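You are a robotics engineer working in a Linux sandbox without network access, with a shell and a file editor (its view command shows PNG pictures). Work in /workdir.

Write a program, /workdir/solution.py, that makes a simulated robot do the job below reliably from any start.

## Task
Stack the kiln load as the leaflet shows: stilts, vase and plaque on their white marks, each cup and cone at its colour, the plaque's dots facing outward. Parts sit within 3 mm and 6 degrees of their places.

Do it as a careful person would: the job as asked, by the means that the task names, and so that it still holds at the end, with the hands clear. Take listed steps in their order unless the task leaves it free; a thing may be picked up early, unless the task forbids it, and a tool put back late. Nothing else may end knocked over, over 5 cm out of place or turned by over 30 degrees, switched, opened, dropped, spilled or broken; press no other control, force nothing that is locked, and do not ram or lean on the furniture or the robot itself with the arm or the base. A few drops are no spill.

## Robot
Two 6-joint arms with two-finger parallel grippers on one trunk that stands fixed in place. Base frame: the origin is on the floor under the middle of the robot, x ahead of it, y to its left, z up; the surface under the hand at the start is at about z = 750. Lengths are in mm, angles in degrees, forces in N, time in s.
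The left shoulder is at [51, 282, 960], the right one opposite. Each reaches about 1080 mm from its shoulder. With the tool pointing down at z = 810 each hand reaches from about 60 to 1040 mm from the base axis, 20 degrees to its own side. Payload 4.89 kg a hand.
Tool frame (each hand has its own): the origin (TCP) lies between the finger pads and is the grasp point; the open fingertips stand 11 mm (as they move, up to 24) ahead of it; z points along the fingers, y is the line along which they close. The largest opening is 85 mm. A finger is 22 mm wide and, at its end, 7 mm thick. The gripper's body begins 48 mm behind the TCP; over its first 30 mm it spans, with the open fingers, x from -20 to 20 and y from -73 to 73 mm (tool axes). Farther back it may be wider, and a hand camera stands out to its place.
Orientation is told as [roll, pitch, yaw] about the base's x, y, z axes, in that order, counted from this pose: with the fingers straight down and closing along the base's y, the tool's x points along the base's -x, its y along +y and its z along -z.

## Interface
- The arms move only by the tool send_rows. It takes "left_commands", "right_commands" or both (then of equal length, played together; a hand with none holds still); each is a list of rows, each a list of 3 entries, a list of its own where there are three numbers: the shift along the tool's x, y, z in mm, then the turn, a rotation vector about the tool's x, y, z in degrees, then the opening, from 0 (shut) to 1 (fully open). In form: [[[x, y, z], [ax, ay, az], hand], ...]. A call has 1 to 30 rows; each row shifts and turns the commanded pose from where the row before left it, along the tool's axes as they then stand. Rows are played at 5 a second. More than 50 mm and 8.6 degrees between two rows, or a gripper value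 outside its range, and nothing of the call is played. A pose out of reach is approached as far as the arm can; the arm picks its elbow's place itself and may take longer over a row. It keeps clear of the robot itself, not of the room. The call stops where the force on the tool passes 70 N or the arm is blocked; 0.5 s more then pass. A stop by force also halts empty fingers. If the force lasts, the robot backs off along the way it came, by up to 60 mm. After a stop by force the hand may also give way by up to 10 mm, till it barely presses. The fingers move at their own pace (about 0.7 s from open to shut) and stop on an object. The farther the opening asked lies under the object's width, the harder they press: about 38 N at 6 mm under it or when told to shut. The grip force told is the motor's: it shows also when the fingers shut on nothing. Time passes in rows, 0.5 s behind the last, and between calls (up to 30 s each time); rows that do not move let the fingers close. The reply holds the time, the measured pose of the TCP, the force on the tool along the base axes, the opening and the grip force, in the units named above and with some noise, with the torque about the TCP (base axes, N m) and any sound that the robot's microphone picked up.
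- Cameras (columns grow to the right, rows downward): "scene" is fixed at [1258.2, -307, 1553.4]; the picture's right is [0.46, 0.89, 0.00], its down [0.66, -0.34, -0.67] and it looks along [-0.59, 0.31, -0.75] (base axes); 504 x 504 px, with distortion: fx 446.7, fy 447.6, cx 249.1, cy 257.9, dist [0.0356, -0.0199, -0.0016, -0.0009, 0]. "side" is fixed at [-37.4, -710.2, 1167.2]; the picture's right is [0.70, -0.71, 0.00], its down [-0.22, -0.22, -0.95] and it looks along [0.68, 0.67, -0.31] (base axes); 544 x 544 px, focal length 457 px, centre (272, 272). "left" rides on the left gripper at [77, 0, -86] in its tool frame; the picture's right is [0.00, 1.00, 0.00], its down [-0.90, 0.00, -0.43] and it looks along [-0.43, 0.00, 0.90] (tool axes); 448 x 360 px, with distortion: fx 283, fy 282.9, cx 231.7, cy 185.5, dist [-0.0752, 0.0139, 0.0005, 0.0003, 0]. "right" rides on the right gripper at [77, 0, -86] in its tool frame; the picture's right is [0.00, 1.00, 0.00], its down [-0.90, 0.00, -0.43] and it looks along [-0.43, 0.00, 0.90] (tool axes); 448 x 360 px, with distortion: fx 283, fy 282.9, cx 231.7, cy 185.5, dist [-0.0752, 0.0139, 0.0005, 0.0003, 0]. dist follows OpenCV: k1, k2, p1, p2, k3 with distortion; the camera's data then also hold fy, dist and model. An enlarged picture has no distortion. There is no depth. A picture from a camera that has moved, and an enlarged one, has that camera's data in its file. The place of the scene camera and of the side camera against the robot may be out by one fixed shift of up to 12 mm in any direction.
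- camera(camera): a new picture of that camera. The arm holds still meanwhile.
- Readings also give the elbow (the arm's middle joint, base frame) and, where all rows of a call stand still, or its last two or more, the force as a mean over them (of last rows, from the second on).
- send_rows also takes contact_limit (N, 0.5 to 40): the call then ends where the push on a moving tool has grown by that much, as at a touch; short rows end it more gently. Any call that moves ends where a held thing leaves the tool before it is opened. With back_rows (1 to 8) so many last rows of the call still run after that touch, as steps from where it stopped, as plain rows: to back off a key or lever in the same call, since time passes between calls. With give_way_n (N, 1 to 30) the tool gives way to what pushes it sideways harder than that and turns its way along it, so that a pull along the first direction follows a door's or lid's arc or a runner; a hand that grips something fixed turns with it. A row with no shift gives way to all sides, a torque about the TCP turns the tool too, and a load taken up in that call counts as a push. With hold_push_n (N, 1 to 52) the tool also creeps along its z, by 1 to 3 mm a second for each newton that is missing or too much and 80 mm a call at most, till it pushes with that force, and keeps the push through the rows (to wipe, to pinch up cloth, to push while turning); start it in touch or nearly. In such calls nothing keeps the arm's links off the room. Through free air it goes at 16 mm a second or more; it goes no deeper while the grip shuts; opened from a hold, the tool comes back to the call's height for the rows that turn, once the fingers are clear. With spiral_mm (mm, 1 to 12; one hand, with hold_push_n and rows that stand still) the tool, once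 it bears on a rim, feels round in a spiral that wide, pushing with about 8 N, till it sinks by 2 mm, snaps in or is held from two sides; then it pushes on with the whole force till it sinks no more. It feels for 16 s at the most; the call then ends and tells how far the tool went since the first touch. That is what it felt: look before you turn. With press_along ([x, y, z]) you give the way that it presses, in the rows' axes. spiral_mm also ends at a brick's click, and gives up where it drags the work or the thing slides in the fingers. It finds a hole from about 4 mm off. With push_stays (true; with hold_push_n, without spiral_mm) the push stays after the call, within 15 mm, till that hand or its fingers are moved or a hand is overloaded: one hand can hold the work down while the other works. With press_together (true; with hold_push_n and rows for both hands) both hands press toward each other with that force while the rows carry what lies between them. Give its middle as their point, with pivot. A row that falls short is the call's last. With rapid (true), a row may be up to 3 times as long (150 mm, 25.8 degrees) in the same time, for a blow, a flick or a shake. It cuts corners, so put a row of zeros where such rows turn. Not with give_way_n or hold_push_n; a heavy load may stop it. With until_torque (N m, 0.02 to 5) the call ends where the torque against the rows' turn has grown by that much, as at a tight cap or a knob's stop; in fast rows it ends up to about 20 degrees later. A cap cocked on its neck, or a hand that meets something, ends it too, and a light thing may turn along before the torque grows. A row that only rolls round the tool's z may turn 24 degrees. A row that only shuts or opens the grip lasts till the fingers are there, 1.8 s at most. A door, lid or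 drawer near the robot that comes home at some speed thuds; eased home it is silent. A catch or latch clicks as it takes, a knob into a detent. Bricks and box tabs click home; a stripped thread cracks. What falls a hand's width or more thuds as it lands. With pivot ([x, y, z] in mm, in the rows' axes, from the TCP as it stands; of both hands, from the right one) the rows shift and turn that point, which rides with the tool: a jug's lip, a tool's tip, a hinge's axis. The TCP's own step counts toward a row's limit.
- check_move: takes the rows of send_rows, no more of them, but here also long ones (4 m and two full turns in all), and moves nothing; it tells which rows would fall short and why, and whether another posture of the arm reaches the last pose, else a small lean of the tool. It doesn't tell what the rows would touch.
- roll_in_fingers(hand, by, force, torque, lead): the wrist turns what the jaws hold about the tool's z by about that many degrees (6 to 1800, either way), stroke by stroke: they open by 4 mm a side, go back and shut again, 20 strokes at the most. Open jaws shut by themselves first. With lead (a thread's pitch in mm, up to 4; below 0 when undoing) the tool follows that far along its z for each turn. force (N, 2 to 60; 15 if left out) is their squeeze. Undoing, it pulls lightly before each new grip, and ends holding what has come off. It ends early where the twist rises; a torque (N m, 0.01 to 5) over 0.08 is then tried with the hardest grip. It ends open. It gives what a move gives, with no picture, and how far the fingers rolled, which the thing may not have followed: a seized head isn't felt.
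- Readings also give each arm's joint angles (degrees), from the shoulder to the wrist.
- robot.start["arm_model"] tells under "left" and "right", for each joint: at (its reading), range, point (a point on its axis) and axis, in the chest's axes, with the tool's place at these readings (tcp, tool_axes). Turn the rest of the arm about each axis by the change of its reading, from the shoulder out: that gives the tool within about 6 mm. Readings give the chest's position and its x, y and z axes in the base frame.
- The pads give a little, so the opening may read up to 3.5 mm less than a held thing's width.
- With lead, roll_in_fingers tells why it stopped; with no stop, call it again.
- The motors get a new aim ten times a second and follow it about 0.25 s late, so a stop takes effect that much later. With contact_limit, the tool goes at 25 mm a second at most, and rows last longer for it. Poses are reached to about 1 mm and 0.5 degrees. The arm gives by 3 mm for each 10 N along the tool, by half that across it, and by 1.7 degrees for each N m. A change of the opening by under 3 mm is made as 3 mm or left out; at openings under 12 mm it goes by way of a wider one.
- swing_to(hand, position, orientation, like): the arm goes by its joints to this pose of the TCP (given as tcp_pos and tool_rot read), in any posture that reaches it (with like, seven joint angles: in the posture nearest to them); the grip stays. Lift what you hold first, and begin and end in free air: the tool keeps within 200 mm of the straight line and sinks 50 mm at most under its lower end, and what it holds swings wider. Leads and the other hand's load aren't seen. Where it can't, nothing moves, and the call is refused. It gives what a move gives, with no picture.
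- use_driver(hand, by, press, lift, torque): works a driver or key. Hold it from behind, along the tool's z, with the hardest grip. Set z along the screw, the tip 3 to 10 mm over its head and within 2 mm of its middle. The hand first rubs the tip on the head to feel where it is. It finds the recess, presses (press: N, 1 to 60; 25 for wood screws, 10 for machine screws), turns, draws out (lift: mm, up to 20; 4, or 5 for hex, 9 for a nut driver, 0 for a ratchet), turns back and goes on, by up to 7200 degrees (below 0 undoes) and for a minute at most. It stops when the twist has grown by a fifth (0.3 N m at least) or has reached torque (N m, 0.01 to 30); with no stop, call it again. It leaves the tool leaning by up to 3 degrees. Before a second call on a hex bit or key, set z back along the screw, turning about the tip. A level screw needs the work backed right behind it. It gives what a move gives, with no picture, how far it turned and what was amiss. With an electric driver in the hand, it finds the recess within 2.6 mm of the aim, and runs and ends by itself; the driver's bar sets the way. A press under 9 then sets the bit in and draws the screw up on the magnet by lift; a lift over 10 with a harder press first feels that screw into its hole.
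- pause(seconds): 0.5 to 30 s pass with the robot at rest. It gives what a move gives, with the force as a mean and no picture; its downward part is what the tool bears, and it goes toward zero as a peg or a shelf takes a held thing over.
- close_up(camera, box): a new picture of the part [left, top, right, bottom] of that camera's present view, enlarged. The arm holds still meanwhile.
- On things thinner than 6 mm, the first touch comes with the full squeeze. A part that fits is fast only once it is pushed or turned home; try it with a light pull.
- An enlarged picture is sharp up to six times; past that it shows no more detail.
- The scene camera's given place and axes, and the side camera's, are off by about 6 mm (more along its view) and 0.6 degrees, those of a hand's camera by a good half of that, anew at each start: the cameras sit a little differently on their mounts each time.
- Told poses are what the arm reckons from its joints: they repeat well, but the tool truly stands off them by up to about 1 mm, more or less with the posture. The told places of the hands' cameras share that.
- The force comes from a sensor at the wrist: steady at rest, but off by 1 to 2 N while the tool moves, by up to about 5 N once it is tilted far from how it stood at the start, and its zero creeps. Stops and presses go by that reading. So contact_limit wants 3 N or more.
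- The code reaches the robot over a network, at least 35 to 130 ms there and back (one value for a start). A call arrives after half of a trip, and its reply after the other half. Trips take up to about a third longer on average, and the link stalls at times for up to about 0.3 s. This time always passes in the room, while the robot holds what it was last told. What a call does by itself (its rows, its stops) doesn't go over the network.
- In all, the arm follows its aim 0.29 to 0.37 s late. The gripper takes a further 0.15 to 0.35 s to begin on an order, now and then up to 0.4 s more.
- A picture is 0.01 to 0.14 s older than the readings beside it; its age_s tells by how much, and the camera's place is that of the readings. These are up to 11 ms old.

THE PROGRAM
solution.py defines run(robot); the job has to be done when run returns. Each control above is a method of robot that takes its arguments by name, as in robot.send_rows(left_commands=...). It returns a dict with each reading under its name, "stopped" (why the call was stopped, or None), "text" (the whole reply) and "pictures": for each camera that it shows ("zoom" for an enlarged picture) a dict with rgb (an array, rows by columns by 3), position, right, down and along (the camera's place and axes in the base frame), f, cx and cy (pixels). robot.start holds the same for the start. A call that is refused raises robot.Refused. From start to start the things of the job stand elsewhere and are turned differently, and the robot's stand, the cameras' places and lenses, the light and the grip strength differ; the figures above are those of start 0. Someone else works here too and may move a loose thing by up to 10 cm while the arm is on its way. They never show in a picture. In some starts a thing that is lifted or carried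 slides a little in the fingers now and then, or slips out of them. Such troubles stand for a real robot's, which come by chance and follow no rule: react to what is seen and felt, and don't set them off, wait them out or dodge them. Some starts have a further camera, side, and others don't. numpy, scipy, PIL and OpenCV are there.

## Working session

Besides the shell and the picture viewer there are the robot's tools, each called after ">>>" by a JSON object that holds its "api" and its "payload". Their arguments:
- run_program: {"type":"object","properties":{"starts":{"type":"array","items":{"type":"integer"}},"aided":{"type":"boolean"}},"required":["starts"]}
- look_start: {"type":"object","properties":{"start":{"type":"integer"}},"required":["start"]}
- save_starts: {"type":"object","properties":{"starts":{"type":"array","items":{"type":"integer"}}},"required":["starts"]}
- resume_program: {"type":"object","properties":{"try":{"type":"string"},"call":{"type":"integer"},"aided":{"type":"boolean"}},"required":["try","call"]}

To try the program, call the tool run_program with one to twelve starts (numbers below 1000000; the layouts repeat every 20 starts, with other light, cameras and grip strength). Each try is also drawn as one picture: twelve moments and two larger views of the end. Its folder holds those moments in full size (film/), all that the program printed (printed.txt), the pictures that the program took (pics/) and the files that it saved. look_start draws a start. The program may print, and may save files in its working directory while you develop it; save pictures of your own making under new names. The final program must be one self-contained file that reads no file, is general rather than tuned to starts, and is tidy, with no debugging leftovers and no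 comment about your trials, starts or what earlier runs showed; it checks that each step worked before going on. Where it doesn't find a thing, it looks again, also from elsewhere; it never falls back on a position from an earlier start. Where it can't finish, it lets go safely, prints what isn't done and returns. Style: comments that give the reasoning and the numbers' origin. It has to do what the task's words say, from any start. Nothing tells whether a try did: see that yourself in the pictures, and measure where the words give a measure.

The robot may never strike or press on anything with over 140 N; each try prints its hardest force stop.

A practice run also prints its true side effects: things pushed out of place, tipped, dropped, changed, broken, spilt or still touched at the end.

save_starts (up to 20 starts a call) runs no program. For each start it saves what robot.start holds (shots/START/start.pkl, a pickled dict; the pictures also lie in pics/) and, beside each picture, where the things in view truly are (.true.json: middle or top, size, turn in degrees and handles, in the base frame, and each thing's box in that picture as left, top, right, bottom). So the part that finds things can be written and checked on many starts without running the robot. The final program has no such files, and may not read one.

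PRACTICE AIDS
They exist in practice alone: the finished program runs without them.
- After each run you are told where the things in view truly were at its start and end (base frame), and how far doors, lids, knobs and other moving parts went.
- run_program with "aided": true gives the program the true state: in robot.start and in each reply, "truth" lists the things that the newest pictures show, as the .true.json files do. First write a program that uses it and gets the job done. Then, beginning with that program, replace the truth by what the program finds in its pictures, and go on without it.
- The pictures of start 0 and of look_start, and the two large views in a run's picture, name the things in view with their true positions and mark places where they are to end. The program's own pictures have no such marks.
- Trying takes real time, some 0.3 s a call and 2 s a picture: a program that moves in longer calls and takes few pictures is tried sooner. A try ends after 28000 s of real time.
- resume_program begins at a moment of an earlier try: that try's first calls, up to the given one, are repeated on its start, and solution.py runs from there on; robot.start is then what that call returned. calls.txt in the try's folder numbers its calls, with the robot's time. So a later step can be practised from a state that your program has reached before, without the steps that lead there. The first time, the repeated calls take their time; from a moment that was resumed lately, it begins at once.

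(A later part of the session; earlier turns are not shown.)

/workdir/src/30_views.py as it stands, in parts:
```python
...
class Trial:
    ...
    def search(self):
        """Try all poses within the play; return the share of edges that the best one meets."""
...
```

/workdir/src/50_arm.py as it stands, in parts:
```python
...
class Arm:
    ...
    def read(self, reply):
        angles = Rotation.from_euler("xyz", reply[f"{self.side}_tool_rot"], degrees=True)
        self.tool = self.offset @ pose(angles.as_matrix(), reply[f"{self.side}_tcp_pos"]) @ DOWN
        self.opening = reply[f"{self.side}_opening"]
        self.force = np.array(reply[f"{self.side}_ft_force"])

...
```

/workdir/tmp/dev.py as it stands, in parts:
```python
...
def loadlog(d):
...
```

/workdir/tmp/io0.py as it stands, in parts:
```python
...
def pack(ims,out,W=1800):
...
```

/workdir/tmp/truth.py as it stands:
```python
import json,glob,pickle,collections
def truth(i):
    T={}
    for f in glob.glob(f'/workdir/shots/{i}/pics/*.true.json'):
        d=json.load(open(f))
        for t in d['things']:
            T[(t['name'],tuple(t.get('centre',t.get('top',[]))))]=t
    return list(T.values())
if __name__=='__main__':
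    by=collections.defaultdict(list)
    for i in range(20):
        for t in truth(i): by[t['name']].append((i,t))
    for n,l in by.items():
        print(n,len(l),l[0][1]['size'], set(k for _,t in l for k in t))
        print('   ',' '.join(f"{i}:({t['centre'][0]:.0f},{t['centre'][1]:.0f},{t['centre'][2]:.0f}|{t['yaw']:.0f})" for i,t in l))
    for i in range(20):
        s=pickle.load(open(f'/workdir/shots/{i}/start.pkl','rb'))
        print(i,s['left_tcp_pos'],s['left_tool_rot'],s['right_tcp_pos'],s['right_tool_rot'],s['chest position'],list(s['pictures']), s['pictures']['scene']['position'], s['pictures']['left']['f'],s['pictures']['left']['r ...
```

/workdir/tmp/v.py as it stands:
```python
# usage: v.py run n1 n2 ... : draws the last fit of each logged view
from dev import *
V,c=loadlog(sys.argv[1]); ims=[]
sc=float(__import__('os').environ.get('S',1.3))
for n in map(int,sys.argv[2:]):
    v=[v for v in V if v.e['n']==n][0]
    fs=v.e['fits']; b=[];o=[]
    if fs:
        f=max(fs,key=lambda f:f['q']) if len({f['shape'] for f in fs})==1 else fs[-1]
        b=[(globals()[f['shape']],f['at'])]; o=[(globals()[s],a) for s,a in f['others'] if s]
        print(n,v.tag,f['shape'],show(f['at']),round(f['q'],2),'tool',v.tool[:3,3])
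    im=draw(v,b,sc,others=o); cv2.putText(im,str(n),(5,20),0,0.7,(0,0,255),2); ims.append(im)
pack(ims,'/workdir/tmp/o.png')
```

>>> {"api": "run_program", "payload": {"starts": [3,4,5,6,7,8,9,11], "aided": true}}

```text
start 3: the program ran to its end; ended at 597 s after 324 calls; force stops 0; side effects: none; picture: runs/012_start3/film.png
truly, at the start (base frame, mm): tall kiln prop middle [594.0, -125.0, 801.0], turned -42.0 degrees; tall kiln prop middle [907.0, 90.0, 801.0], turned 47.0 degrees; tall kiln prop middle [674.0, 160.0, 801.0], turned -119.0 degrees; short kiln prop middle [653.0, -2.0, 793.0], turned -146.0 degrees; short kiln prop middle [972.0, -409.0, 793.0], turned -64.0 degrees; short kiln prop middle [792.0, -449.0, 793.0], turned 134.0 degrees; kiln stilt middle [754.0, 163.0, 759.0], turned 92.0 degrees; unfired pink cup middle [536.0, 262.0, 773.0], turned -18.0 degrees; kiln stilt middle [772.0, 236.0, 759.0], turned 10.0 degrees; unfired blue cup middle [704.0, 310.0, 773.0], turned -168.0 degrees; kiln shelf middle [914.0, 255.0, 776.0], turned -76.0 degrees; kiln cover middle [918.0, -235.0, 776.0], turned -86.0 degrees; unfired green vase middle [527.0, -274.0, 776.0], turned 9.0 degrees; cone plaque middle [765.0, -190.0, 758.0], turned 75.0 degrees; yellow witness cone middle [656.0, -413.0, 777.0], turned -130.0 degrees; pink witness cone middle [694.0, -139.0, 777.0], turned -9.0 degrees
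truly, at the end (base frame, mm): tall kiln prop middle [750.0, -80.0, 820.0], turned -42.0 degrees; tall kiln prop middle [852.0, 0.0, 820.0], turned 47.0 degrees; tall kiln prop middle [751.0, 81.0, 820.0], turned -116.0 degrees; short kiln prop middle [653.0, -2.0, 793.0], turned -146.0 degrees; short kiln prop middle [972.0, -409.0, 793.0], turned -64.0 degrees; short kiln prop middle [792.0, -449.0, 793.0], turned 134.0 degrees; kiln stilt middle [800.0, 43.0, 779.0], turned 30.0 degrees; unfired pink cup middle [800.0, 43.0, 811.0], turned -36.0 degrees; kiln stilt middle [800.0, -43.0, 779.0], turned 30.0 degrees; unfired blue cup middle [800.0, -43.0, 811.0], turned 162.0 degrees; kiln shelf middle [914.0, 255.0, 776.0], turned -76.0 degrees; kiln cover middle [918.0, -235.0, 776.0], turned -86.0 degrees; unfired green vase middle [527.0, -274.0, 776.0], turned 9.0 degrees; cone plaque middle [765.0, -190.0, 758.0], turned 75.0 degrees; yellow witness cone middle [656.0, -413.0, 777.0], turned -130.0 degrees; pink witness cone middle [694.0, -139.0, 777.0], turned -9.0 degrees
placed 7

start 4: the program ran to its end; ended at 634 s after 327 calls; force stops 0; side effects: none; picture: runs/012_start4/film.png
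truly, at the start (base frame, mm): tall kiln prop middle [756.0, -78.0, 801.0], turned 163.0 degrees; tall kiln prop middle [404.0, 146.0, 801.0], turned 180.0 degrees; tall kiln prop middle [455.0, 108.0, 801.0], turned 119.0 degrees; short kiln prop middle [557.0, -162.0, 793.0], turned 56.0 degrees; short kiln prop middle [534.0, 0.0, 793.0], turned 82.0 degrees; short kiln prop middle [402.0, 15.0, 793.0], turned 33.0 degrees; kiln stilt middle [620.0, 176.0, 759.0], turned 141.0 degrees; unfired pink cup middle [462.0, 336.0, 773.0], turned -52.0 degrees; kiln stilt middle [547.0, 217.0, 759.0], turned -179.0 degrees; unfired blue cup middle [640.0, 404.0, 773.0], turned 107.0 degrees; kiln shelf middle [780.0, 261.0, 776.0], turned -91.0 degrees; kiln cover middle [759.0, -277.0, 776.0], turned -93.0 degrees; unfired green vase middle [466.0, -396.0, 776.0], turned -138.0 degrees; cone plaque middle [640.0, -205.0, 758.0], turned -105.0 degrees; yellow witness cone middle [531.0, -450.0, 777.0], turned 69.0 degrees; pink witness cone middle [567.0, -312.0, 781.0], turned -89.0 degrees
truly, at the end (base frame, mm): tall kiln prop middle [701.0, 0.0, 820.0], turned 148.0 degrees; tall kiln prop middle [601.0, -80.0, 820.0], turned 150.0 degrees; tall kiln prop middle [601.0, 80.0, 820.0], turned 119.0 degrees; short kiln prop middle [557.0, -162.0, 793.0], turned 56.0 degrees; short kiln prop middle [534.0, 0.0, 793.0], turned 82.0 degrees; short kiln prop middle [402.0, 15.0, 793.0], turned 33.0 degrees; kiln stilt middle [650.0, 43.0, 779.0], turned 151.0 degrees; unfired pink cup middle [651.0, 43.0, 811.0], turned -67.0 degrees; kiln stilt middle [650.0, -42.0, 779.0], turned 150.0 degrees; unfired blue cup middle [650.0, -44.0, 811.0], turned 76.0 degrees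; kiln shelf middle [780.0, 261.0, 776.0], turned -91.0 degrees; kiln cover middle [759.0, -277.0, 776.0], turned -93.0 degrees; unfired green vase middle [466.0, -396.0, 776.0], turned -138.0 degrees; cone plaque middle [640.0, -205.0, 758.0], turned -105.0 degrees; yellow witness cone middle [531.0, -450.0, 777.0], turned 69.0 degrees; pink witness cone middle [567.0, -312.0, 781.0], turned -89.0 degrees
placed 7

start 5: the program ran to its end; ended at 604 s after 323 calls; force stops 0; side effects: none; picture: runs/012_start5/film.png
truly, at the start (base frame, mm): tall kiln prop middle [538.0, -83.0, 801.0], turned -144.0 degrees; tall kiln prop middle [739.0, 485.0, 801.0], turned 7.0 degrees; tall kiln prop middle [542.0, 99.0, 801.0], turned -4.0 degrees; short kiln prop middle [474.0, 123.0, 793.0], turned -95.0 degrees; short kiln prop middle [715.0, -299.0, 793.0], turned -2.0 degrees; short kiln prop middle [345.0, -7.0, 793.0], turned -2.0 degrees; kiln stilt middle [455.0, 201.0, 759.0], turned -156.0 degrees; unfired pink cup middle [492.0, 342.0, 773.0], turned 152.0 degrees; kiln stilt middle [610.0, 408.0, 759.0], turned 58.0 degrees; unfired blue cup middle [508.0, 502.0, 773.0], turned 42.0 degrees; kiln shelf middle [765.0, 329.0, 776.0], turned -89.0 degrees; kiln cover middle [770.0, -141.0, 776.0], turned -95.0 degrees; unfired green vase middle [539.0, -252.0, 776.0], turned -90.0 degrees; cone plaque middle [632.0, -107.0, 758.0], turned -107.0 degrees; yellow witness cone middle [586.0, -341.0, 777.0], turned -129.0 degrees; pink witness cone middle [465.0, -56.0, 777.0], turned -146.0 degrees
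truly, at the end (base frame, mm): tall kiln prop middle [600.0, 179.0, 820.0], turned -130.0 degrees; tall kiln prop middle [601.0, 20.0, 820.0], turned 7.0 degrees; tall kiln prop middle [703.0, 100.0, 820.0], turned 11.0 degrees; short kiln prop middle [474.0, 123.0, 793.0], turned -95.0 degrees; short kiln prop middle [715.0, -299.0, 793.0], turned -2.0 degrees; short kiln prop middle [345.0, -7.0, 793.0], turned -2.0 degrees; kiln stilt middle [650.0, 144.0, 779.0], turned 150.0 degrees; unfired pink cup middle [652.0, 143.0, 811.0], turned 138.0 degrees; kiln stilt middle [651.0, 57.0, 779.0], turned 30.0 degrees; unfired blue cup middle [651.0, 57.0, 811.0], turned 11.0 degrees; kiln shelf middle [765.0, 329.0, 776.0], turned -89.0 degrees; kiln cover middle [770.0, -141.0, 776.0], turned -95.0 degrees; unfired green vase middle [539.0, -252.0, 776.0], turned -90.0 degrees; cone plaque middle [632.0, -107.0, 758.0], turned -107.0 degrees; yellow witness cone middle [586.0, -341.0, 777.0], turned -129.0 degrees; pink witness cone middle [465.0, -56.0, 777.0], turned -146.0 degrees
placed 7

start 6: the program ran to its end; ended at 608 s after 325 calls; force stops 0; side effects: none; picture: runs/012_start6/film.png
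truly, at the start (base frame, mm): tall kiln prop middle [844.0, -33.0, 801.0], turned -55.0 degrees; tall kiln prop middle [439.0, 155.0, 801.0], turned -119.0 degrees; tall kiln prop middle [574.0, -163.0, 801.0], turned -103.0 degrees; short kiln prop middle [499.0, -17.0, 793.0], turned 120.0 degrees; short kiln prop middle [487.0, -322.0, 793.0], turned 175.0 degrees; short kiln prop middle [497.0, -127.0, 793.0], turned 12.0 degrees; kiln stilt middle [662.0, 154.0, 759.0], turned 106.0 degrees; unfired pink cup middle [493.0, 413.0, 773.0], turned -6.0 degrees; kiln stilt middle [548.0, 112.0, 759.0], turned 61.0 degrees; unfired blue cup middle [715.0, 416.0, 773.0], turned -3.0 degrees; kiln shelf middle [836.0, 261.0, 776.0], turned -92.0 degrees; kiln cover middle [806.0, -218.0, 776.0], turned -90.0 degrees; unfired green vase middle [746.0, -442.0, 776.0], turned -66.0 degrees; cone plaque middle [668.0, -163.0, 758.0], turned -84.0 degrees; yellow witness cone middle [739.0, -377.0, 777.0], turned -6.0 degrees; pink witness cone middle [623.0, -271.0, 777.0], turned -84.0 degrees
truly, at the end (base frame, mm): tall kiln prop middle [753.0, 0.0, 820.0], turned -69.0 degrees; tall kiln prop middle [650.0, 80.0, 820.0], turned -119.0 degrees; tall kiln prop middle [651.0, -80.0, 820.0], turned -103.0 degrees; short kiln prop middle [499.0, -17.0, 793.0], turned 120.0 degrees; short kiln prop middle [487.0, -322.0, 793.0], turned 175.0 degrees; short kiln prop middle [497.0, -127.0, 793.0], turned 12.0 degrees; kiln stilt middle [699.0, 43.0, 779.0], turned 30.0 degrees; unfired pink cup middle [701.0, 43.0, 811.0], turned -37.0 degrees; kiln stilt middle [699.0, -43.0, 779.0], turned 30.0 degrees; unfired blue cup middle [701.0, -43.0, 811.0], turned -4.0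 degrees; kiln shelf middle [836.0, 261.0, 776.0], turned -92.0 degrees; kiln cover middle [806.0, -218.0, 776.0], turned -90.0 degrees; unfired green vase middle [746.0, -442.0, 776.0], turned -66.0 degrees; cone plaque middle [668.0, -163.0, 758.0], turned -84.0 degrees; yellow witness cone middle [739.0, -377.0, 777.0], turned -6.0 degrees; pink witness cone middle [623.0, -271.0, 777.0], turned -84.0 degrees
placed 7

start 7: the program ran to its end; ended at 467 s after 232 calls; force stops 0; side effects: none; picture: runs/012_start7/film.png
truly, at the start (base frame, mm): tall kiln prop middle [855.0, 33.0, 801.0], turned -148.0 degrees; tall kiln prop middle [515.0, 91.0, 801.0], turned 53.0 degrees; tall kiln prop middle [513.0, 183.0, 801.0], turned -166.0 degrees; short kiln prop middle [530.0, -183.0, 793.0], turned -148.0 degrees; short kiln prop middle [569.0, 27.0, 793.0], turned 45.0 degrees; short kiln prop middle [503.0, -116.0, 793.0], turned 53.0 degrees; kiln stilt middle [686.0, 174.0, 759.0], turned 54.0 degrees; unfired pink cup middle [446.0, 419.0, 773.0], turned -34.0 degrees; kiln stilt middle [680.0, 256.0, 759.0], turned 157.0 degrees; unfired blue cup middle [601.0, 270.0, 773.0], turned 10.0 degrees; kiln shelf middle [805.0, 232.0, 776.0], turned -90.0 degrees; kiln cover middle [824.0, -234.0, 776.0], turned -90.0 degrees; unfired green vase middle [591.0, -289.0, 776.0], turned -154.0 degrees; cone plaque middle [688.0, -176.0, 758.0], turned -91.0 degrees; yellow witness cone middle [660.0, -447.0, 777.0], turned -8.0 degrees; pink witness cone middle [640.0, -208.0, 777.0], turned 32.0 degrees
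truly, at the end (base frame, mm): tall kiln prop middle [855.0, 33.0, 801.0], turned -148.0 degrees; tall kiln prop middle [515.0, 91.0, 801.0], turned 53.0 degrees; tall kiln prop middle [513.0, 183.0, 801.0], turned -166.0 degrees; short kiln prop middle [530.0, -183.0, 793.0], turned -148.0 degrees; short kiln prop middle [569.0, 27.0, 793.0], turned 45.0 degrees; short kiln prop middle [503.0, -116.0, 793.0], turned 53.0 degrees; kiln stilt middle [699.0, 43.0, 779.0], turned 30.0 degrees; unfired pink cup middle [427.0, 471.0, 775.0], turned 20.0 degrees; kiln stilt middle [700.0, -43.0, 779.0], turned 150.0 degrees; unfired blue cup middle [601.0, 270.0, 773.0], turned 10.0 degrees; kiln shelf middle [805.0, 232.0, 776.0], turned -90.0 degrees; kiln cover middle [824.0, -234.0, 776.0], turned -90.0 degrees; unfired green vase middle [591.0, -289.0, 776.0], turned -154.0 degrees; cone plaque middle [688.0, -176.0, 758.0], turned -91.0 degrees; yellow witness cone middle [660.0, -447.0, 777.0], turned -8.0 degrees; pink witness cone middle [640.0, -208.0, 777.0], turned 32.0 degrees
placed 2

start 8: the program ran to its end; ended at 589 s after 323 calls; force stops 0; side effects: none; picture: runs/012_start8/film.png
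truly, at the start (base frame, mm): tall kiln prop middle [551.0, 257.0, 801.0], turned 143.0 degrees; tall kiln prop middle [475.0, -58.0, 801.0], turned -68.0 degrees; tall kiln prop middle [871.0, 55.0, 801.0], turned 29.0 degrees; short kiln prop middle [878.0, -74.0, 793.0], turned 102.0 degrees; short kiln prop middle [582.0, -193.0, 793.0], turned -10.0 degrees; short kiln prop middle [549.0, -330.0, 793.0], turned -39.0 degrees; kiln stilt middle [646.0, 149.0, 759.0], turned 80.0 degrees; unfired pink cup middle [504.0, 359.0, 773.0], turned -176.0 degrees; kiln stilt middle [702.0, 271.0, 759.0], turned 109.0 degrees; unfired blue cup middle [767.0, 400.0, 773.0], turned 105.0 degrees; kiln shelf middle [826.0, 223.0, 776.0], turned -95.0 degrees; kiln cover middle [823.0, -238.0, 776.0], turned -87.0 degrees; unfired green vase middle [722.0, -423.0, 776.0], turned 22.0 degrees; cone plaque middle [703.0, -204.0, 758.0], turned -92.0 degrees; yellow witness cone middle [719.0, -322.0, 777.0], turned 135.0 degrees; pink witness cone middle [657.0, -165.0, 777.0], turned -11.0 degrees
truly, at the end (base frame, mm): tall kiln prop middle [650.0, 80.0, 820.0], turned 128.0 degrees; tall kiln prop middle [651.0, -81.0, 820.0], turned -68.0 degrees; tall kiln prop middle [751.0, -1.0, 820.0], turned 44.0 degrees; short kiln prop middle [878.0, -74.0, 793.0], turned 102.0 degrees; short kiln prop middle [582.0, -193.0, 793.0], turned -10.0 degrees; short kiln prop middle [549.0, -330.0, 793.0], turned -39.0 degrees; kiln stilt middle [699.0, 43.0, 779.0], turned 30.0 degrees; unfired pink cup middle [701.0, 43.0, 811.0], turned 168.0 degrees; kiln stilt middle [700.0, -43.0, 779.0], turned 30.0 degrees; unfired blue cup middle [701.0, -43.0, 811.0], turned 105.0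 degrees; kiln shelf middle [826.0, 223.0, 776.0], turned -95.0 degrees; kiln cover middle [823.0, -238.0, 776.0], turned -87.0 degrees; unfired green vase middle [722.0, -423.0, 776.0], turned 22.0 degrees; cone plaque middle [703.0, -204.0, 758.0], turned -92.0 degrees; yellow witness cone middle [719.0, -322.0, 777.0], turned 135.0 degrees; pink witness cone middle [657.0, -165.0, 777.0], turned -11.0 degrees
placed 7

start 9: the program ran to its end; ended at 583 s after 321 calls; force stops 0; side effects: none; picture: runs/012_start9/film.png
truly, at the start (base frame, mm): tall kiln prop middle [757.0, 407.0, 801.0], turned -107.0 degrees; tall kiln prop middle [893.0, 29.0, 801.0], turned 22.0 degrees; tall kiln prop middle [524.0, 304.0, 801.0], turned -143.0 degrees; short kiln prop middle [780.0, -444.0, 793.0], turned 103.0 degrees; short kiln prop middle [559.0, -193.0, 793.0], turned -41.0 degrees; short kiln prop middle [615.0, -14.0, 793.0], turned 66.0 degrees; kiln stilt middle [738.0, 153.0, 759.0], turned -25.0 degrees; unfired pink cup middle [660.0, 212.0, 773.0], turned -177.0 degrees; kiln stilt middle [748.0, 246.0, 759.0], turned -101.0 degrees; unfired blue cup middle [741.0, 336.0, 773.0], turned 59.0 degrees; kiln shelf middle [874.0, 271.0, 776.0], turned -85.0 degrees; kiln cover middle [866.0, -231.0, 776.0], turned -94.0 degrees; unfired green vase middle [620.0, -407.0, 776.0], turned -166.0 degrees; cone plaque middle [642.0, -178.0, 758.0], turned 157.0 degrees; yellow witness cone middle [869.0, -401.0, 777.0], turned 151.0 degrees; pink witness cone middle [660.0, -277.0, 777.0], turned -3.0 degrees
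truly, at the end (base frame, mm): tall kiln prop middle [701.0, -79.0, 820.0], turned -107.0 degrees; tall kiln prop middle [802.0, 0.0, 820.0], turned 21.0 degrees; tall kiln prop middle [701.0, 80.0, 820.0], turned -158.0 degrees; short kiln prop middle [780.0, -444.0, 793.0], turned 103.0 degrees; short kiln prop middle [559.0, -193.0, 793.0], turned -41.0 degrees; short kiln prop middle [615.0, -14.0, 793.0], turned 66.0 degrees; kiln stilt middle [750.0, 44.0, 779.0], turned -90.0 degrees; unfired pink cup middle [751.0, 42.0, 811.0], turned -177.0 degrees; kiln stilt middle [751.0, -43.0, 779.0], turned 150.0 degrees; unfired blue cup middle [750.0, -43.0, 811.0], turned -1.0 degrees; kiln shelf middle [874.0, 271.0, 776.0], turned -85.0 degrees; kiln cover middle [866.0, -231.0, 776.0], turned -94.0 degrees; unfired green vase middle [620.0, -407.0, 776.0], turned -166.0 degrees; cone plaque middle [642.0, -178.0, 758.0], turned 157.0 degrees; yellow witness cone middle [869.0, -401.0, 777.0], turned 151.0 degrees; pink witness cone middle [660.0, -277.0, 777.0], turned -3.0 degrees
placed 7

start 11: the program ran to its end; ended at 570 s after 319 calls; force stops 0; side effects: none; picture: runs/012_start11/film.png
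truly, at the start (base frame, mm): tall kiln prop middle [633.0, 36.0, 801.0], turned 103.0 degrees; tall kiln prop middle [529.0, 72.0, 801.0], turned 124.0 degrees; tall kiln prop middle [892.0, 17.0, 801.0], turned -22.0 degrees; short kiln prop middle [589.0, 107.0, 793.0], turned 36.0 degrees; short kiln prop middle [573.0, -62.0, 793.0], turned -58.0 degrees; short kiln prop middle [653.0, -375.0, 793.0], turned 80.0 degrees; kiln stilt middle [754.0, 169.0, 759.0], turned 84.0 degrees; unfired pink cup middle [567.0, 365.0, 773.0], turned -108.0 degrees; kiln stilt middle [663.0, 221.0, 759.0], turned 117.0 degrees; unfired blue cup middle [763.0, 329.0, 773.0], turned 25.0 degrees; kiln shelf middle [883.0, 219.0, 776.0], turned -90.0 degrees; kiln cover middle [860.0, -263.0, 776.0], turned -103.0 degrees; unfired green vase middle [570.0, -277.0, 776.0], turned 161.0 degrees; cone plaque middle [596.0, -144.0, 758.0], turned -61.0 degrees; yellow witness cone middle [846.0, -434.0, 777.0], turned 22.0 degrees; pink witness cone middle [692.0, -195.0, 777.0], turned 82.0 degrees
truly, at the end (base frame, mm): tall kiln prop middle [701.0, 80.0, 820.0], turned 103.0 degrees; tall kiln prop middle [700.0, -80.0, 820.0], turned 109.0 degrees; tall kiln prop middle [803.0, 0.0, 820.0], turned -7.0 degrees; short kiln prop middle [589.0, 107.0, 793.0], turned 36.0 degrees; short kiln prop middle [573.0, -62.0, 793.0], turned -58.0 degrees; short kiln prop middle [653.0, -375.0, 793.0], turned 80.0 degrees; kiln stilt middle [751.0, 43.0, 779.0], turned 30.0 degrees; unfired pink cup middle [751.0, 43.0, 811.0], turned -138.0 degrees; kiln stilt middle [750.0, -43.0, 779.0], turned 150.0 degrees; unfired blue cup middle [752.0, -43.0, 811.0], turned -5.0 degrees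; kiln shelf middle [883.0, 219.0, 776.0], turned -90.0 degrees; kiln cover middle [860.0, -263.0, 776.0], turned -103.0 degrees; unfired green vase middle [570.0, -277.0, 776.0], turned 161.0 degrees; cone plaque middle [596.0, -144.0, 758.0], turned -61.0 degrees; yellow witness cone middle [846.0, -434.0, 777.0], turned 22.0 degrees; pink witness cone middle [692.0, -195.0, 777.0], turned 82.0 degrees
placed 7
```

```bash
cd /workdir && python3 tmp/sum.py 012
```

```text
== 012_start3 [324 597] cpu 88.261140336 worst vase 472.2mm, plaque 165deg BAD(9) short:169mm/0 short:413mm/0 short:388mm/0 shelf:292mm/14 cover:309mm/4
Traceback (most recent call last):
  File "/workdir/tmp/sum.py", line 37, in <module>
    if 'down t' in l and (v[2]>2 or v[:2].max()>1.5 or v[3:5].max()>3): show=True
                                                       ~~~~~~~~~~^^
    return umr_maximum(a, axis, None, out, keepdims, initial, where)
ValueError: zero-size array to reduction operation maximum which has no identity
```

```bash
cd /workdir && python3 - <<'E'
s=open('tmp/sum.py').read()
s=s.replace("""re.search(r'\\[([-\\d\\. e]+)\\]',l[8:].split(']',1)[-1])""","""re.search(r'\\[([-\\d\\. e]+)\\]',l.split(']',1)[-1])""")
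open('tmp/sum.py','w').write(s)
E
python3 tmp/sum.py 012 130 | awk '/==/{n=0} {if(n++<9)print}'; awk -F'[][ ]' '$2>=150 && $2<=185' runs/012_start3/log.txt | cut -c1-150 | grep -v found
```

```text
== 012_start3 [324 597] cpu 88.261140336 worst vase 472.2mm, plaque 165deg BAD(9) short:169mm/0 short:413mm/0 short:388mm/0 shelf:292mm/14 cover:309mm/4
   tall prop | [141 246] REPLY send_rows stopped in row 5 (left hand): the held thing left the tool; the commanded pose is now the measured one {
   tall prop | [141 246] TROUBLE the left arm was stopped: stopped in row 5 (left hand): the held thing left the tool; the commanded pose is now 
   shelf | [215 388] TROUBLE no hand has room to take the shelf to its place
   shelf | [253 462] TROUBLE no hand has room to take the shelf to its place
   shelf | [291 534] TROUBLE no hand has room to take the shelf to its place
== 012_start4 [327 634] cpu 85.547872085 worst vase 524.4mm, yellow 39deg BAD(9) short:147mm/0 short:154mm/0 short:238mm/0 shelf:303mm/1 cover:339mm/3
   tall prop | [180 350] inspected blue cup q=0.79 off 1.8 spin 0.0
   shelf | [180 350] TROUBLE no hand has room to take the shelf to its place
   shelf | [186 362] inspected blue cup q=0.80 off 1.8 spin 0.0
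   shelf | [218 423] inspected blue cup q=0.77 off 2.1 spin 0.0
   shelf | [218 423] TROUBLE no hand has room to take the shelf to its place
   shelf | [256 498] inspected blue cup q=0.80 off 1.8 spin 0.0
   shelf | [256 498] TROUBLE no hand has room to take the shelf to its place
   shelf | [262 510] inspected blue cup q=0.81 off 1.9 spin 0.0
== 012_start5 [323 604] cpu 87.363639562 worst yellow 485.0mm, pink wit 56deg BAD(9) short:179mm/0 short:358mm/0 short:281mm/0 shelf:270mm/1 cover:314mm/5
   tall prop | [176 322] inspected pink cup q=0.82 off 2.1 spin 0.0
   shelf | [176 322] TROUBLE no hand has room to take the shelf to its place
   shelf | [182 335] inspected pink cup q=0.79 off 2.2 spin 0.0
   shelf | [214 396] inspected pink cup q=0.81 off 1.9 spin 0.0
   shelf | [214 396] TROUBLE no hand has room to take the shelf to its place
   shelf | [220 409] inspected pink cup q=0.79 off 2.1 spin 0.0
   shelf | [252 470] inspected pink cup q=0.79 off 2.0 spin 0.0
   shelf | [252 470] TROUBLE no hand has room to take the shelf to its place
== 012_start6 [325 608] cpu 84.833087035 worst vase 522.8mm, yellow 36deg BAD(9) short:199mm/0 short:313mm/0 short:197mm/0 shelf:306mm/2 cover:292mm/0
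   shelf | [178 329] TROUBLE no hand has room to take the shelf to its place
   shelf | [216 401] TROUBLE no hand has room to take the shelf to its place
   shelf | [254 474] TROUBLE no hand has room to take the shelf to its place
   shelf | [292 546] TROUBLE no hand has room to take the shelf to its place
== 012_start7 [232 467] cpu 84.53845224 worst pink cup 508.9mm, pink cup 91deg BAD(14) tall:110mm/0 tall:137mm/0 tall:173mm/0 short:195mm/0 short:150mm/0
   pink cup | [93 177] REPLY send_rows stopped in row 7 (left hand): the held thing left the tool; the commanded pose is now the measured one {"
   pink cup | [93 177] TROUBLE the left arm was stopped: stopped in row 7 (left hand): the held thing left the tool; the commanded pose is now t
   pink cup | [130 254] measured pink cup q=0.42 moved [ 0.7 0. 0.7 0. -1.2 -0. ]
   pink cup | [130 254] TROUBLE the pink cup is not where it was
   pink cup | [166 332] measured pink cup q=0.44 moved [ 0.6 0. 0.9 0. -0.8 -0. ]
   pink cup | [166 332] TROUBLE the pink cup is not where it was
   pink cup | [199 387] TROUBLE no hand has room to take the pink cup to its place
== 012_start8 [323 589] cpu 85.578886635 worst vase 504.2mm, pink wit 41deg BAD(9) short:185mm/0 short:174mm/0 short:293mm/0 shelf:269mm/5 cover:313mm/3
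   shelf | [176 316] TROUBLE no hand has room to take the shelf to its place
   shelf | [214 387] TROUBLE no hand has room to take the shelf to its place
   shelf | [252 458] TROUBLE no hand has room to take the shelf to its place
   shelf | [290 529] TROUBLE no hand has room to take the shelf to its place
== 012_start9 [321 583] cpu 87.674659093 worst vase 514.7mm, plaque 113deg BAD(9) short:390mm/0 short:214mm/0 short:157mm/0 shelf:309mm/5 cover:305mm/4
   shelf | [174 304] TROUBLE no hand has room to take the shelf to its place
   shelf | [212 376] TROUBLE no hand has room to take the shelf to its place
   shelf | [250 450] TROUBLE no hand has room to take the shelf to its place
   shelf | [288 521] TROUBLE no hand has room to take the shelf to its place
== 012_start11 [319 570] cpu 83.358962092 worst yellow 502.7mm, pink wit 52deg BAD(9) short:161mm/0 short:172mm/0 short:320mm/0 shelf:269mm/0 cover:328mm/13
   shelf | [172 294] TROUBLE no hand has room to take the shelf to its place
   shelf | [210 366] TROUBLE no hand has room to take the shelf to its place
   shelf | [248 438] TROUBLE no hand has room to take the shelf to its place
   shelf | [286 509] TROUBLE no hand has room to take the shelf to its place
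[175 302] tall prop
[175 302]    plan left cost 0.2 lean 0
[178 323]    measured tall prop q=0.85 moved [0.9 1.1 0.  0.  0.  0. ]
[181 329]    gripped opening 27.6 force [-0.6  0.4  0.8]
[182 332]       TRUE tall kiln prop [750.0, 81.0, 921.0] yaw -116.0 tilt 1
[183 332]    in hand q=0.82 open 27.6 change [0.1 0.6 0.5 1.2 0.1 0. ]
[184 336]       TRUE tall kiln prop [750.0, 80.0, 845.0] yaw -116.0 tilt 1
[185 336]    in hand q=0.82 open 27.6 change [ 0.3 -0.5 -0.1 -0.1 -0.   0. ]
```

```bash
cd /workdir; awk -F'[][ ]' '$2>=137 && $2<=142' runs/012_start3/log.txt | cut -c1-420 ; sed -n 139,143p runs/012_start3/calls.txt; awk -F'[][ ]' '$2>=88 && $2<=95' runs/012_start7/log.txt | cut -c1-420; grep "found pink cup" runs/012_start7/log.txt; sed -n 91,95p runs/012_start7/calls.txt; cd tmp; python3 - <<'E'
from dev import *
V,c=loadlog('011_start0')
E
python3 v.py 012_start7 130 166
```

```text
[137 238]    measured tall prop q=0.87 moved [0.6 1.2 0.  0.  0.  0. ]
[140 245]    gripped opening 27.6 force [-0.4 -0.1  0.7]
[141 246]       TRUE tall kiln prop [674.0, 158.0, 801.0] yaw -116.0 tilt 3
[141 246]       REPLY send_rows stopped in row 5 (left hand): the held thing left the tool; the commanded pose is now the measured one {"left joints allow a turn about the tool's z of": [170.0, -180.0]} clock: 246.5 | left_tcp_pos: [673.7, 161.0, 942.5] | left_tool_rot: [0.0, -0.1, -15.1] | left_ft_force: [-0.2, 0.1, 0.0] | left_ft_torque: [0.0, -0.01, 0.01] | left_opening: 0.0 | left_grip_force: 27.1 | left_joint
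[141 246] TROUBLE the left arm was stopped: stopped in row 5 (left hand): the held thing left the tool; the commanded pose is now the measured one
[142 248]       TRUE tall kiln prop [672.0, 157.0, 801.0] yaw -116.0 tilt 0
139 243.1 s send_rows
140 245.1 s send_rows
141 246.5 s send_rows
142 248.0 s send_rows
143 252.1 s send_rows
[89 168]    measured pink cup q=0.84 moved [-0.3  0.6  0.   0.   0.   0. ]
[92 175]    gripped opening 48.8 force [0.3 0.3 0.2]
[93 177]       TRUE unfired pink cup [427.0, 471.0, 775.0] yaw 20.0 tilt 91
[93 177]       REPLY send_rows stopped in row 7 (left hand): the held thing left the tool; the commanded pose is now the measured one {"left joints allow a turn about the tool's z of": [170.0, -170.0]} clock: 177.4 | left_tcp_pos: [478.9, 370.7, 867.3] | left_tool_rot: [0.0, -0.1, 11.2] | left_ft_force: [0.1, 0.5, -0.6] | left_ft_torque: [-0.1, 0.0, 0.0] | left_opening: 1.6 | left_grip_force: 1.6 | left_joint ang
[93 177] TROUBLE the left arm was stopped: stopped in row 7 (left hand): the held thing left the tool; the commanded pose is now the measured one
[51 92] found pink cup 0.80 at [446. 418. 750.] lean 0
[127 232] found pink cup 0.83 at [420. 494. 775.] lean 90
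[163 310] found pink cup 0.83 at [420. 494. 775.] lean 90
[199 387] found pink cup 0.92 at [435. 448. 775.] lean 90
[231 450] found pink cup 0.82 at [419. 494. 775.] lean 90
91 173.0 s send_rows
92 175.2 s send_rows
93 177.4 s send_rows
94 179.0 s send_rows
95 182.4 s send_rows
130 measure CUP (420.47,493.18,775.00|17.9 lean 90.0) 0.42 tool [433.01 457.95 836.86]
166 measure CUP (420.46,492.86,775.00|17.8 lean 90.0) 0.44 tool [432.77 458.11 837.46]
```

View /workdir/tmp/o.png

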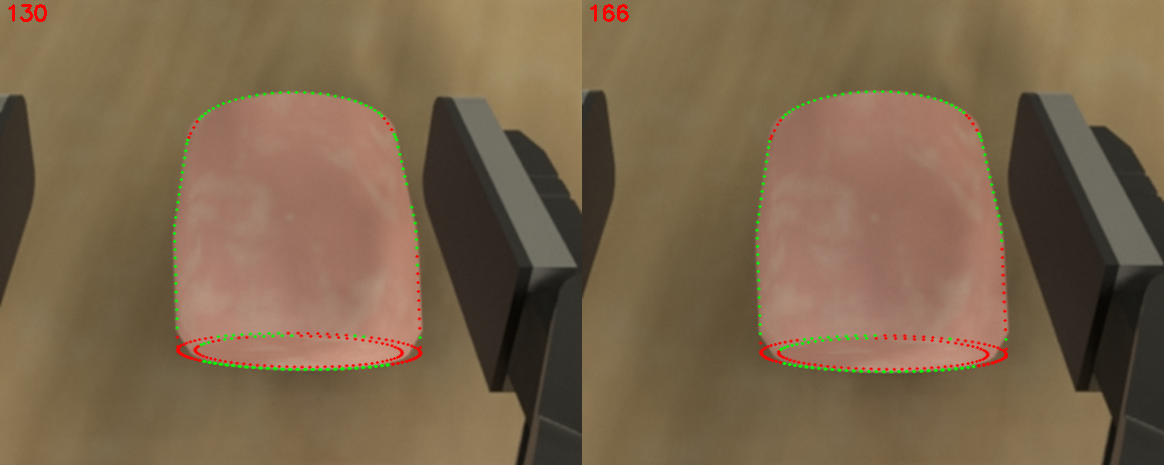

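```bash
cd /workdir; python3 tmp/sum.py 012 130 | grep -E "in hand|down t|==" | cut -c1-110; ls runs/011_start3/film runs/011_start3/pics | tail -5; cd tmp; python3 - <<'E'
from dev import *
ims=[]
for s in (0,3):
    V,c=loadlog(f'011_start{s}')
    ims+=[np.uint8(v.rgb[:,:,::-1]) for v in V if v.tag=='look_in_hand' and v.e['fits'][0]['shape'] in('SHELF','COVER')][:0]
for s in (0,2,3):
    ims.append(cv2.imread(sorted(glob.glob(f'/workdir/runs/011_start{s}/film/*'))[-2]))
pack(ims,'o.png')
E
```

```text
== 012_start3 [324 597] cpu 88.261140336 worst vase 472.2mm, plaque 165deg BAD(9) short:169mm/0 short:413mm/0 
== 012_start4 [327 634] cpu 85.547872085 worst vase 524.4mm, yellow 39deg BAD(9) short:147mm/0 short:154mm/0 s
== 012_start5 [323 604] cpu 87.363639562 worst yellow 485.0mm, pink wit 56deg BAD(9) short:179mm/0 short:358mm
== 012_start6 [325 608] cpu 84.833087035 worst vase 522.8mm, yellow 36deg BAD(9) short:199mm/0 short:313mm/0 s
== 012_start7 [232 467] cpu 84.53845224 worst pink cup 508.9mm, pink cup 91deg BAD(14) tall:110mm/0 tall:137mm
== 012_start8 [323 589] cpu 85.578886635 worst vase 504.2mm, pink wit 41deg BAD(9) short:185mm/0 short:174mm/0
== 012_start9 [321 583] cpu 87.674659093 worst vase 514.7mm, plaque 113deg BAD(9) short:390mm/0 short:214mm/0 
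== 012_start11 [319 570] cpu 83.358962092 worst yellow 502.7mm, pink wit 52deg BAD(9) short:161mm/0 short:172m
316_zoom.png
322_zoom.json
322_zoom.png
328_zoom.json
328_zoom.png
```

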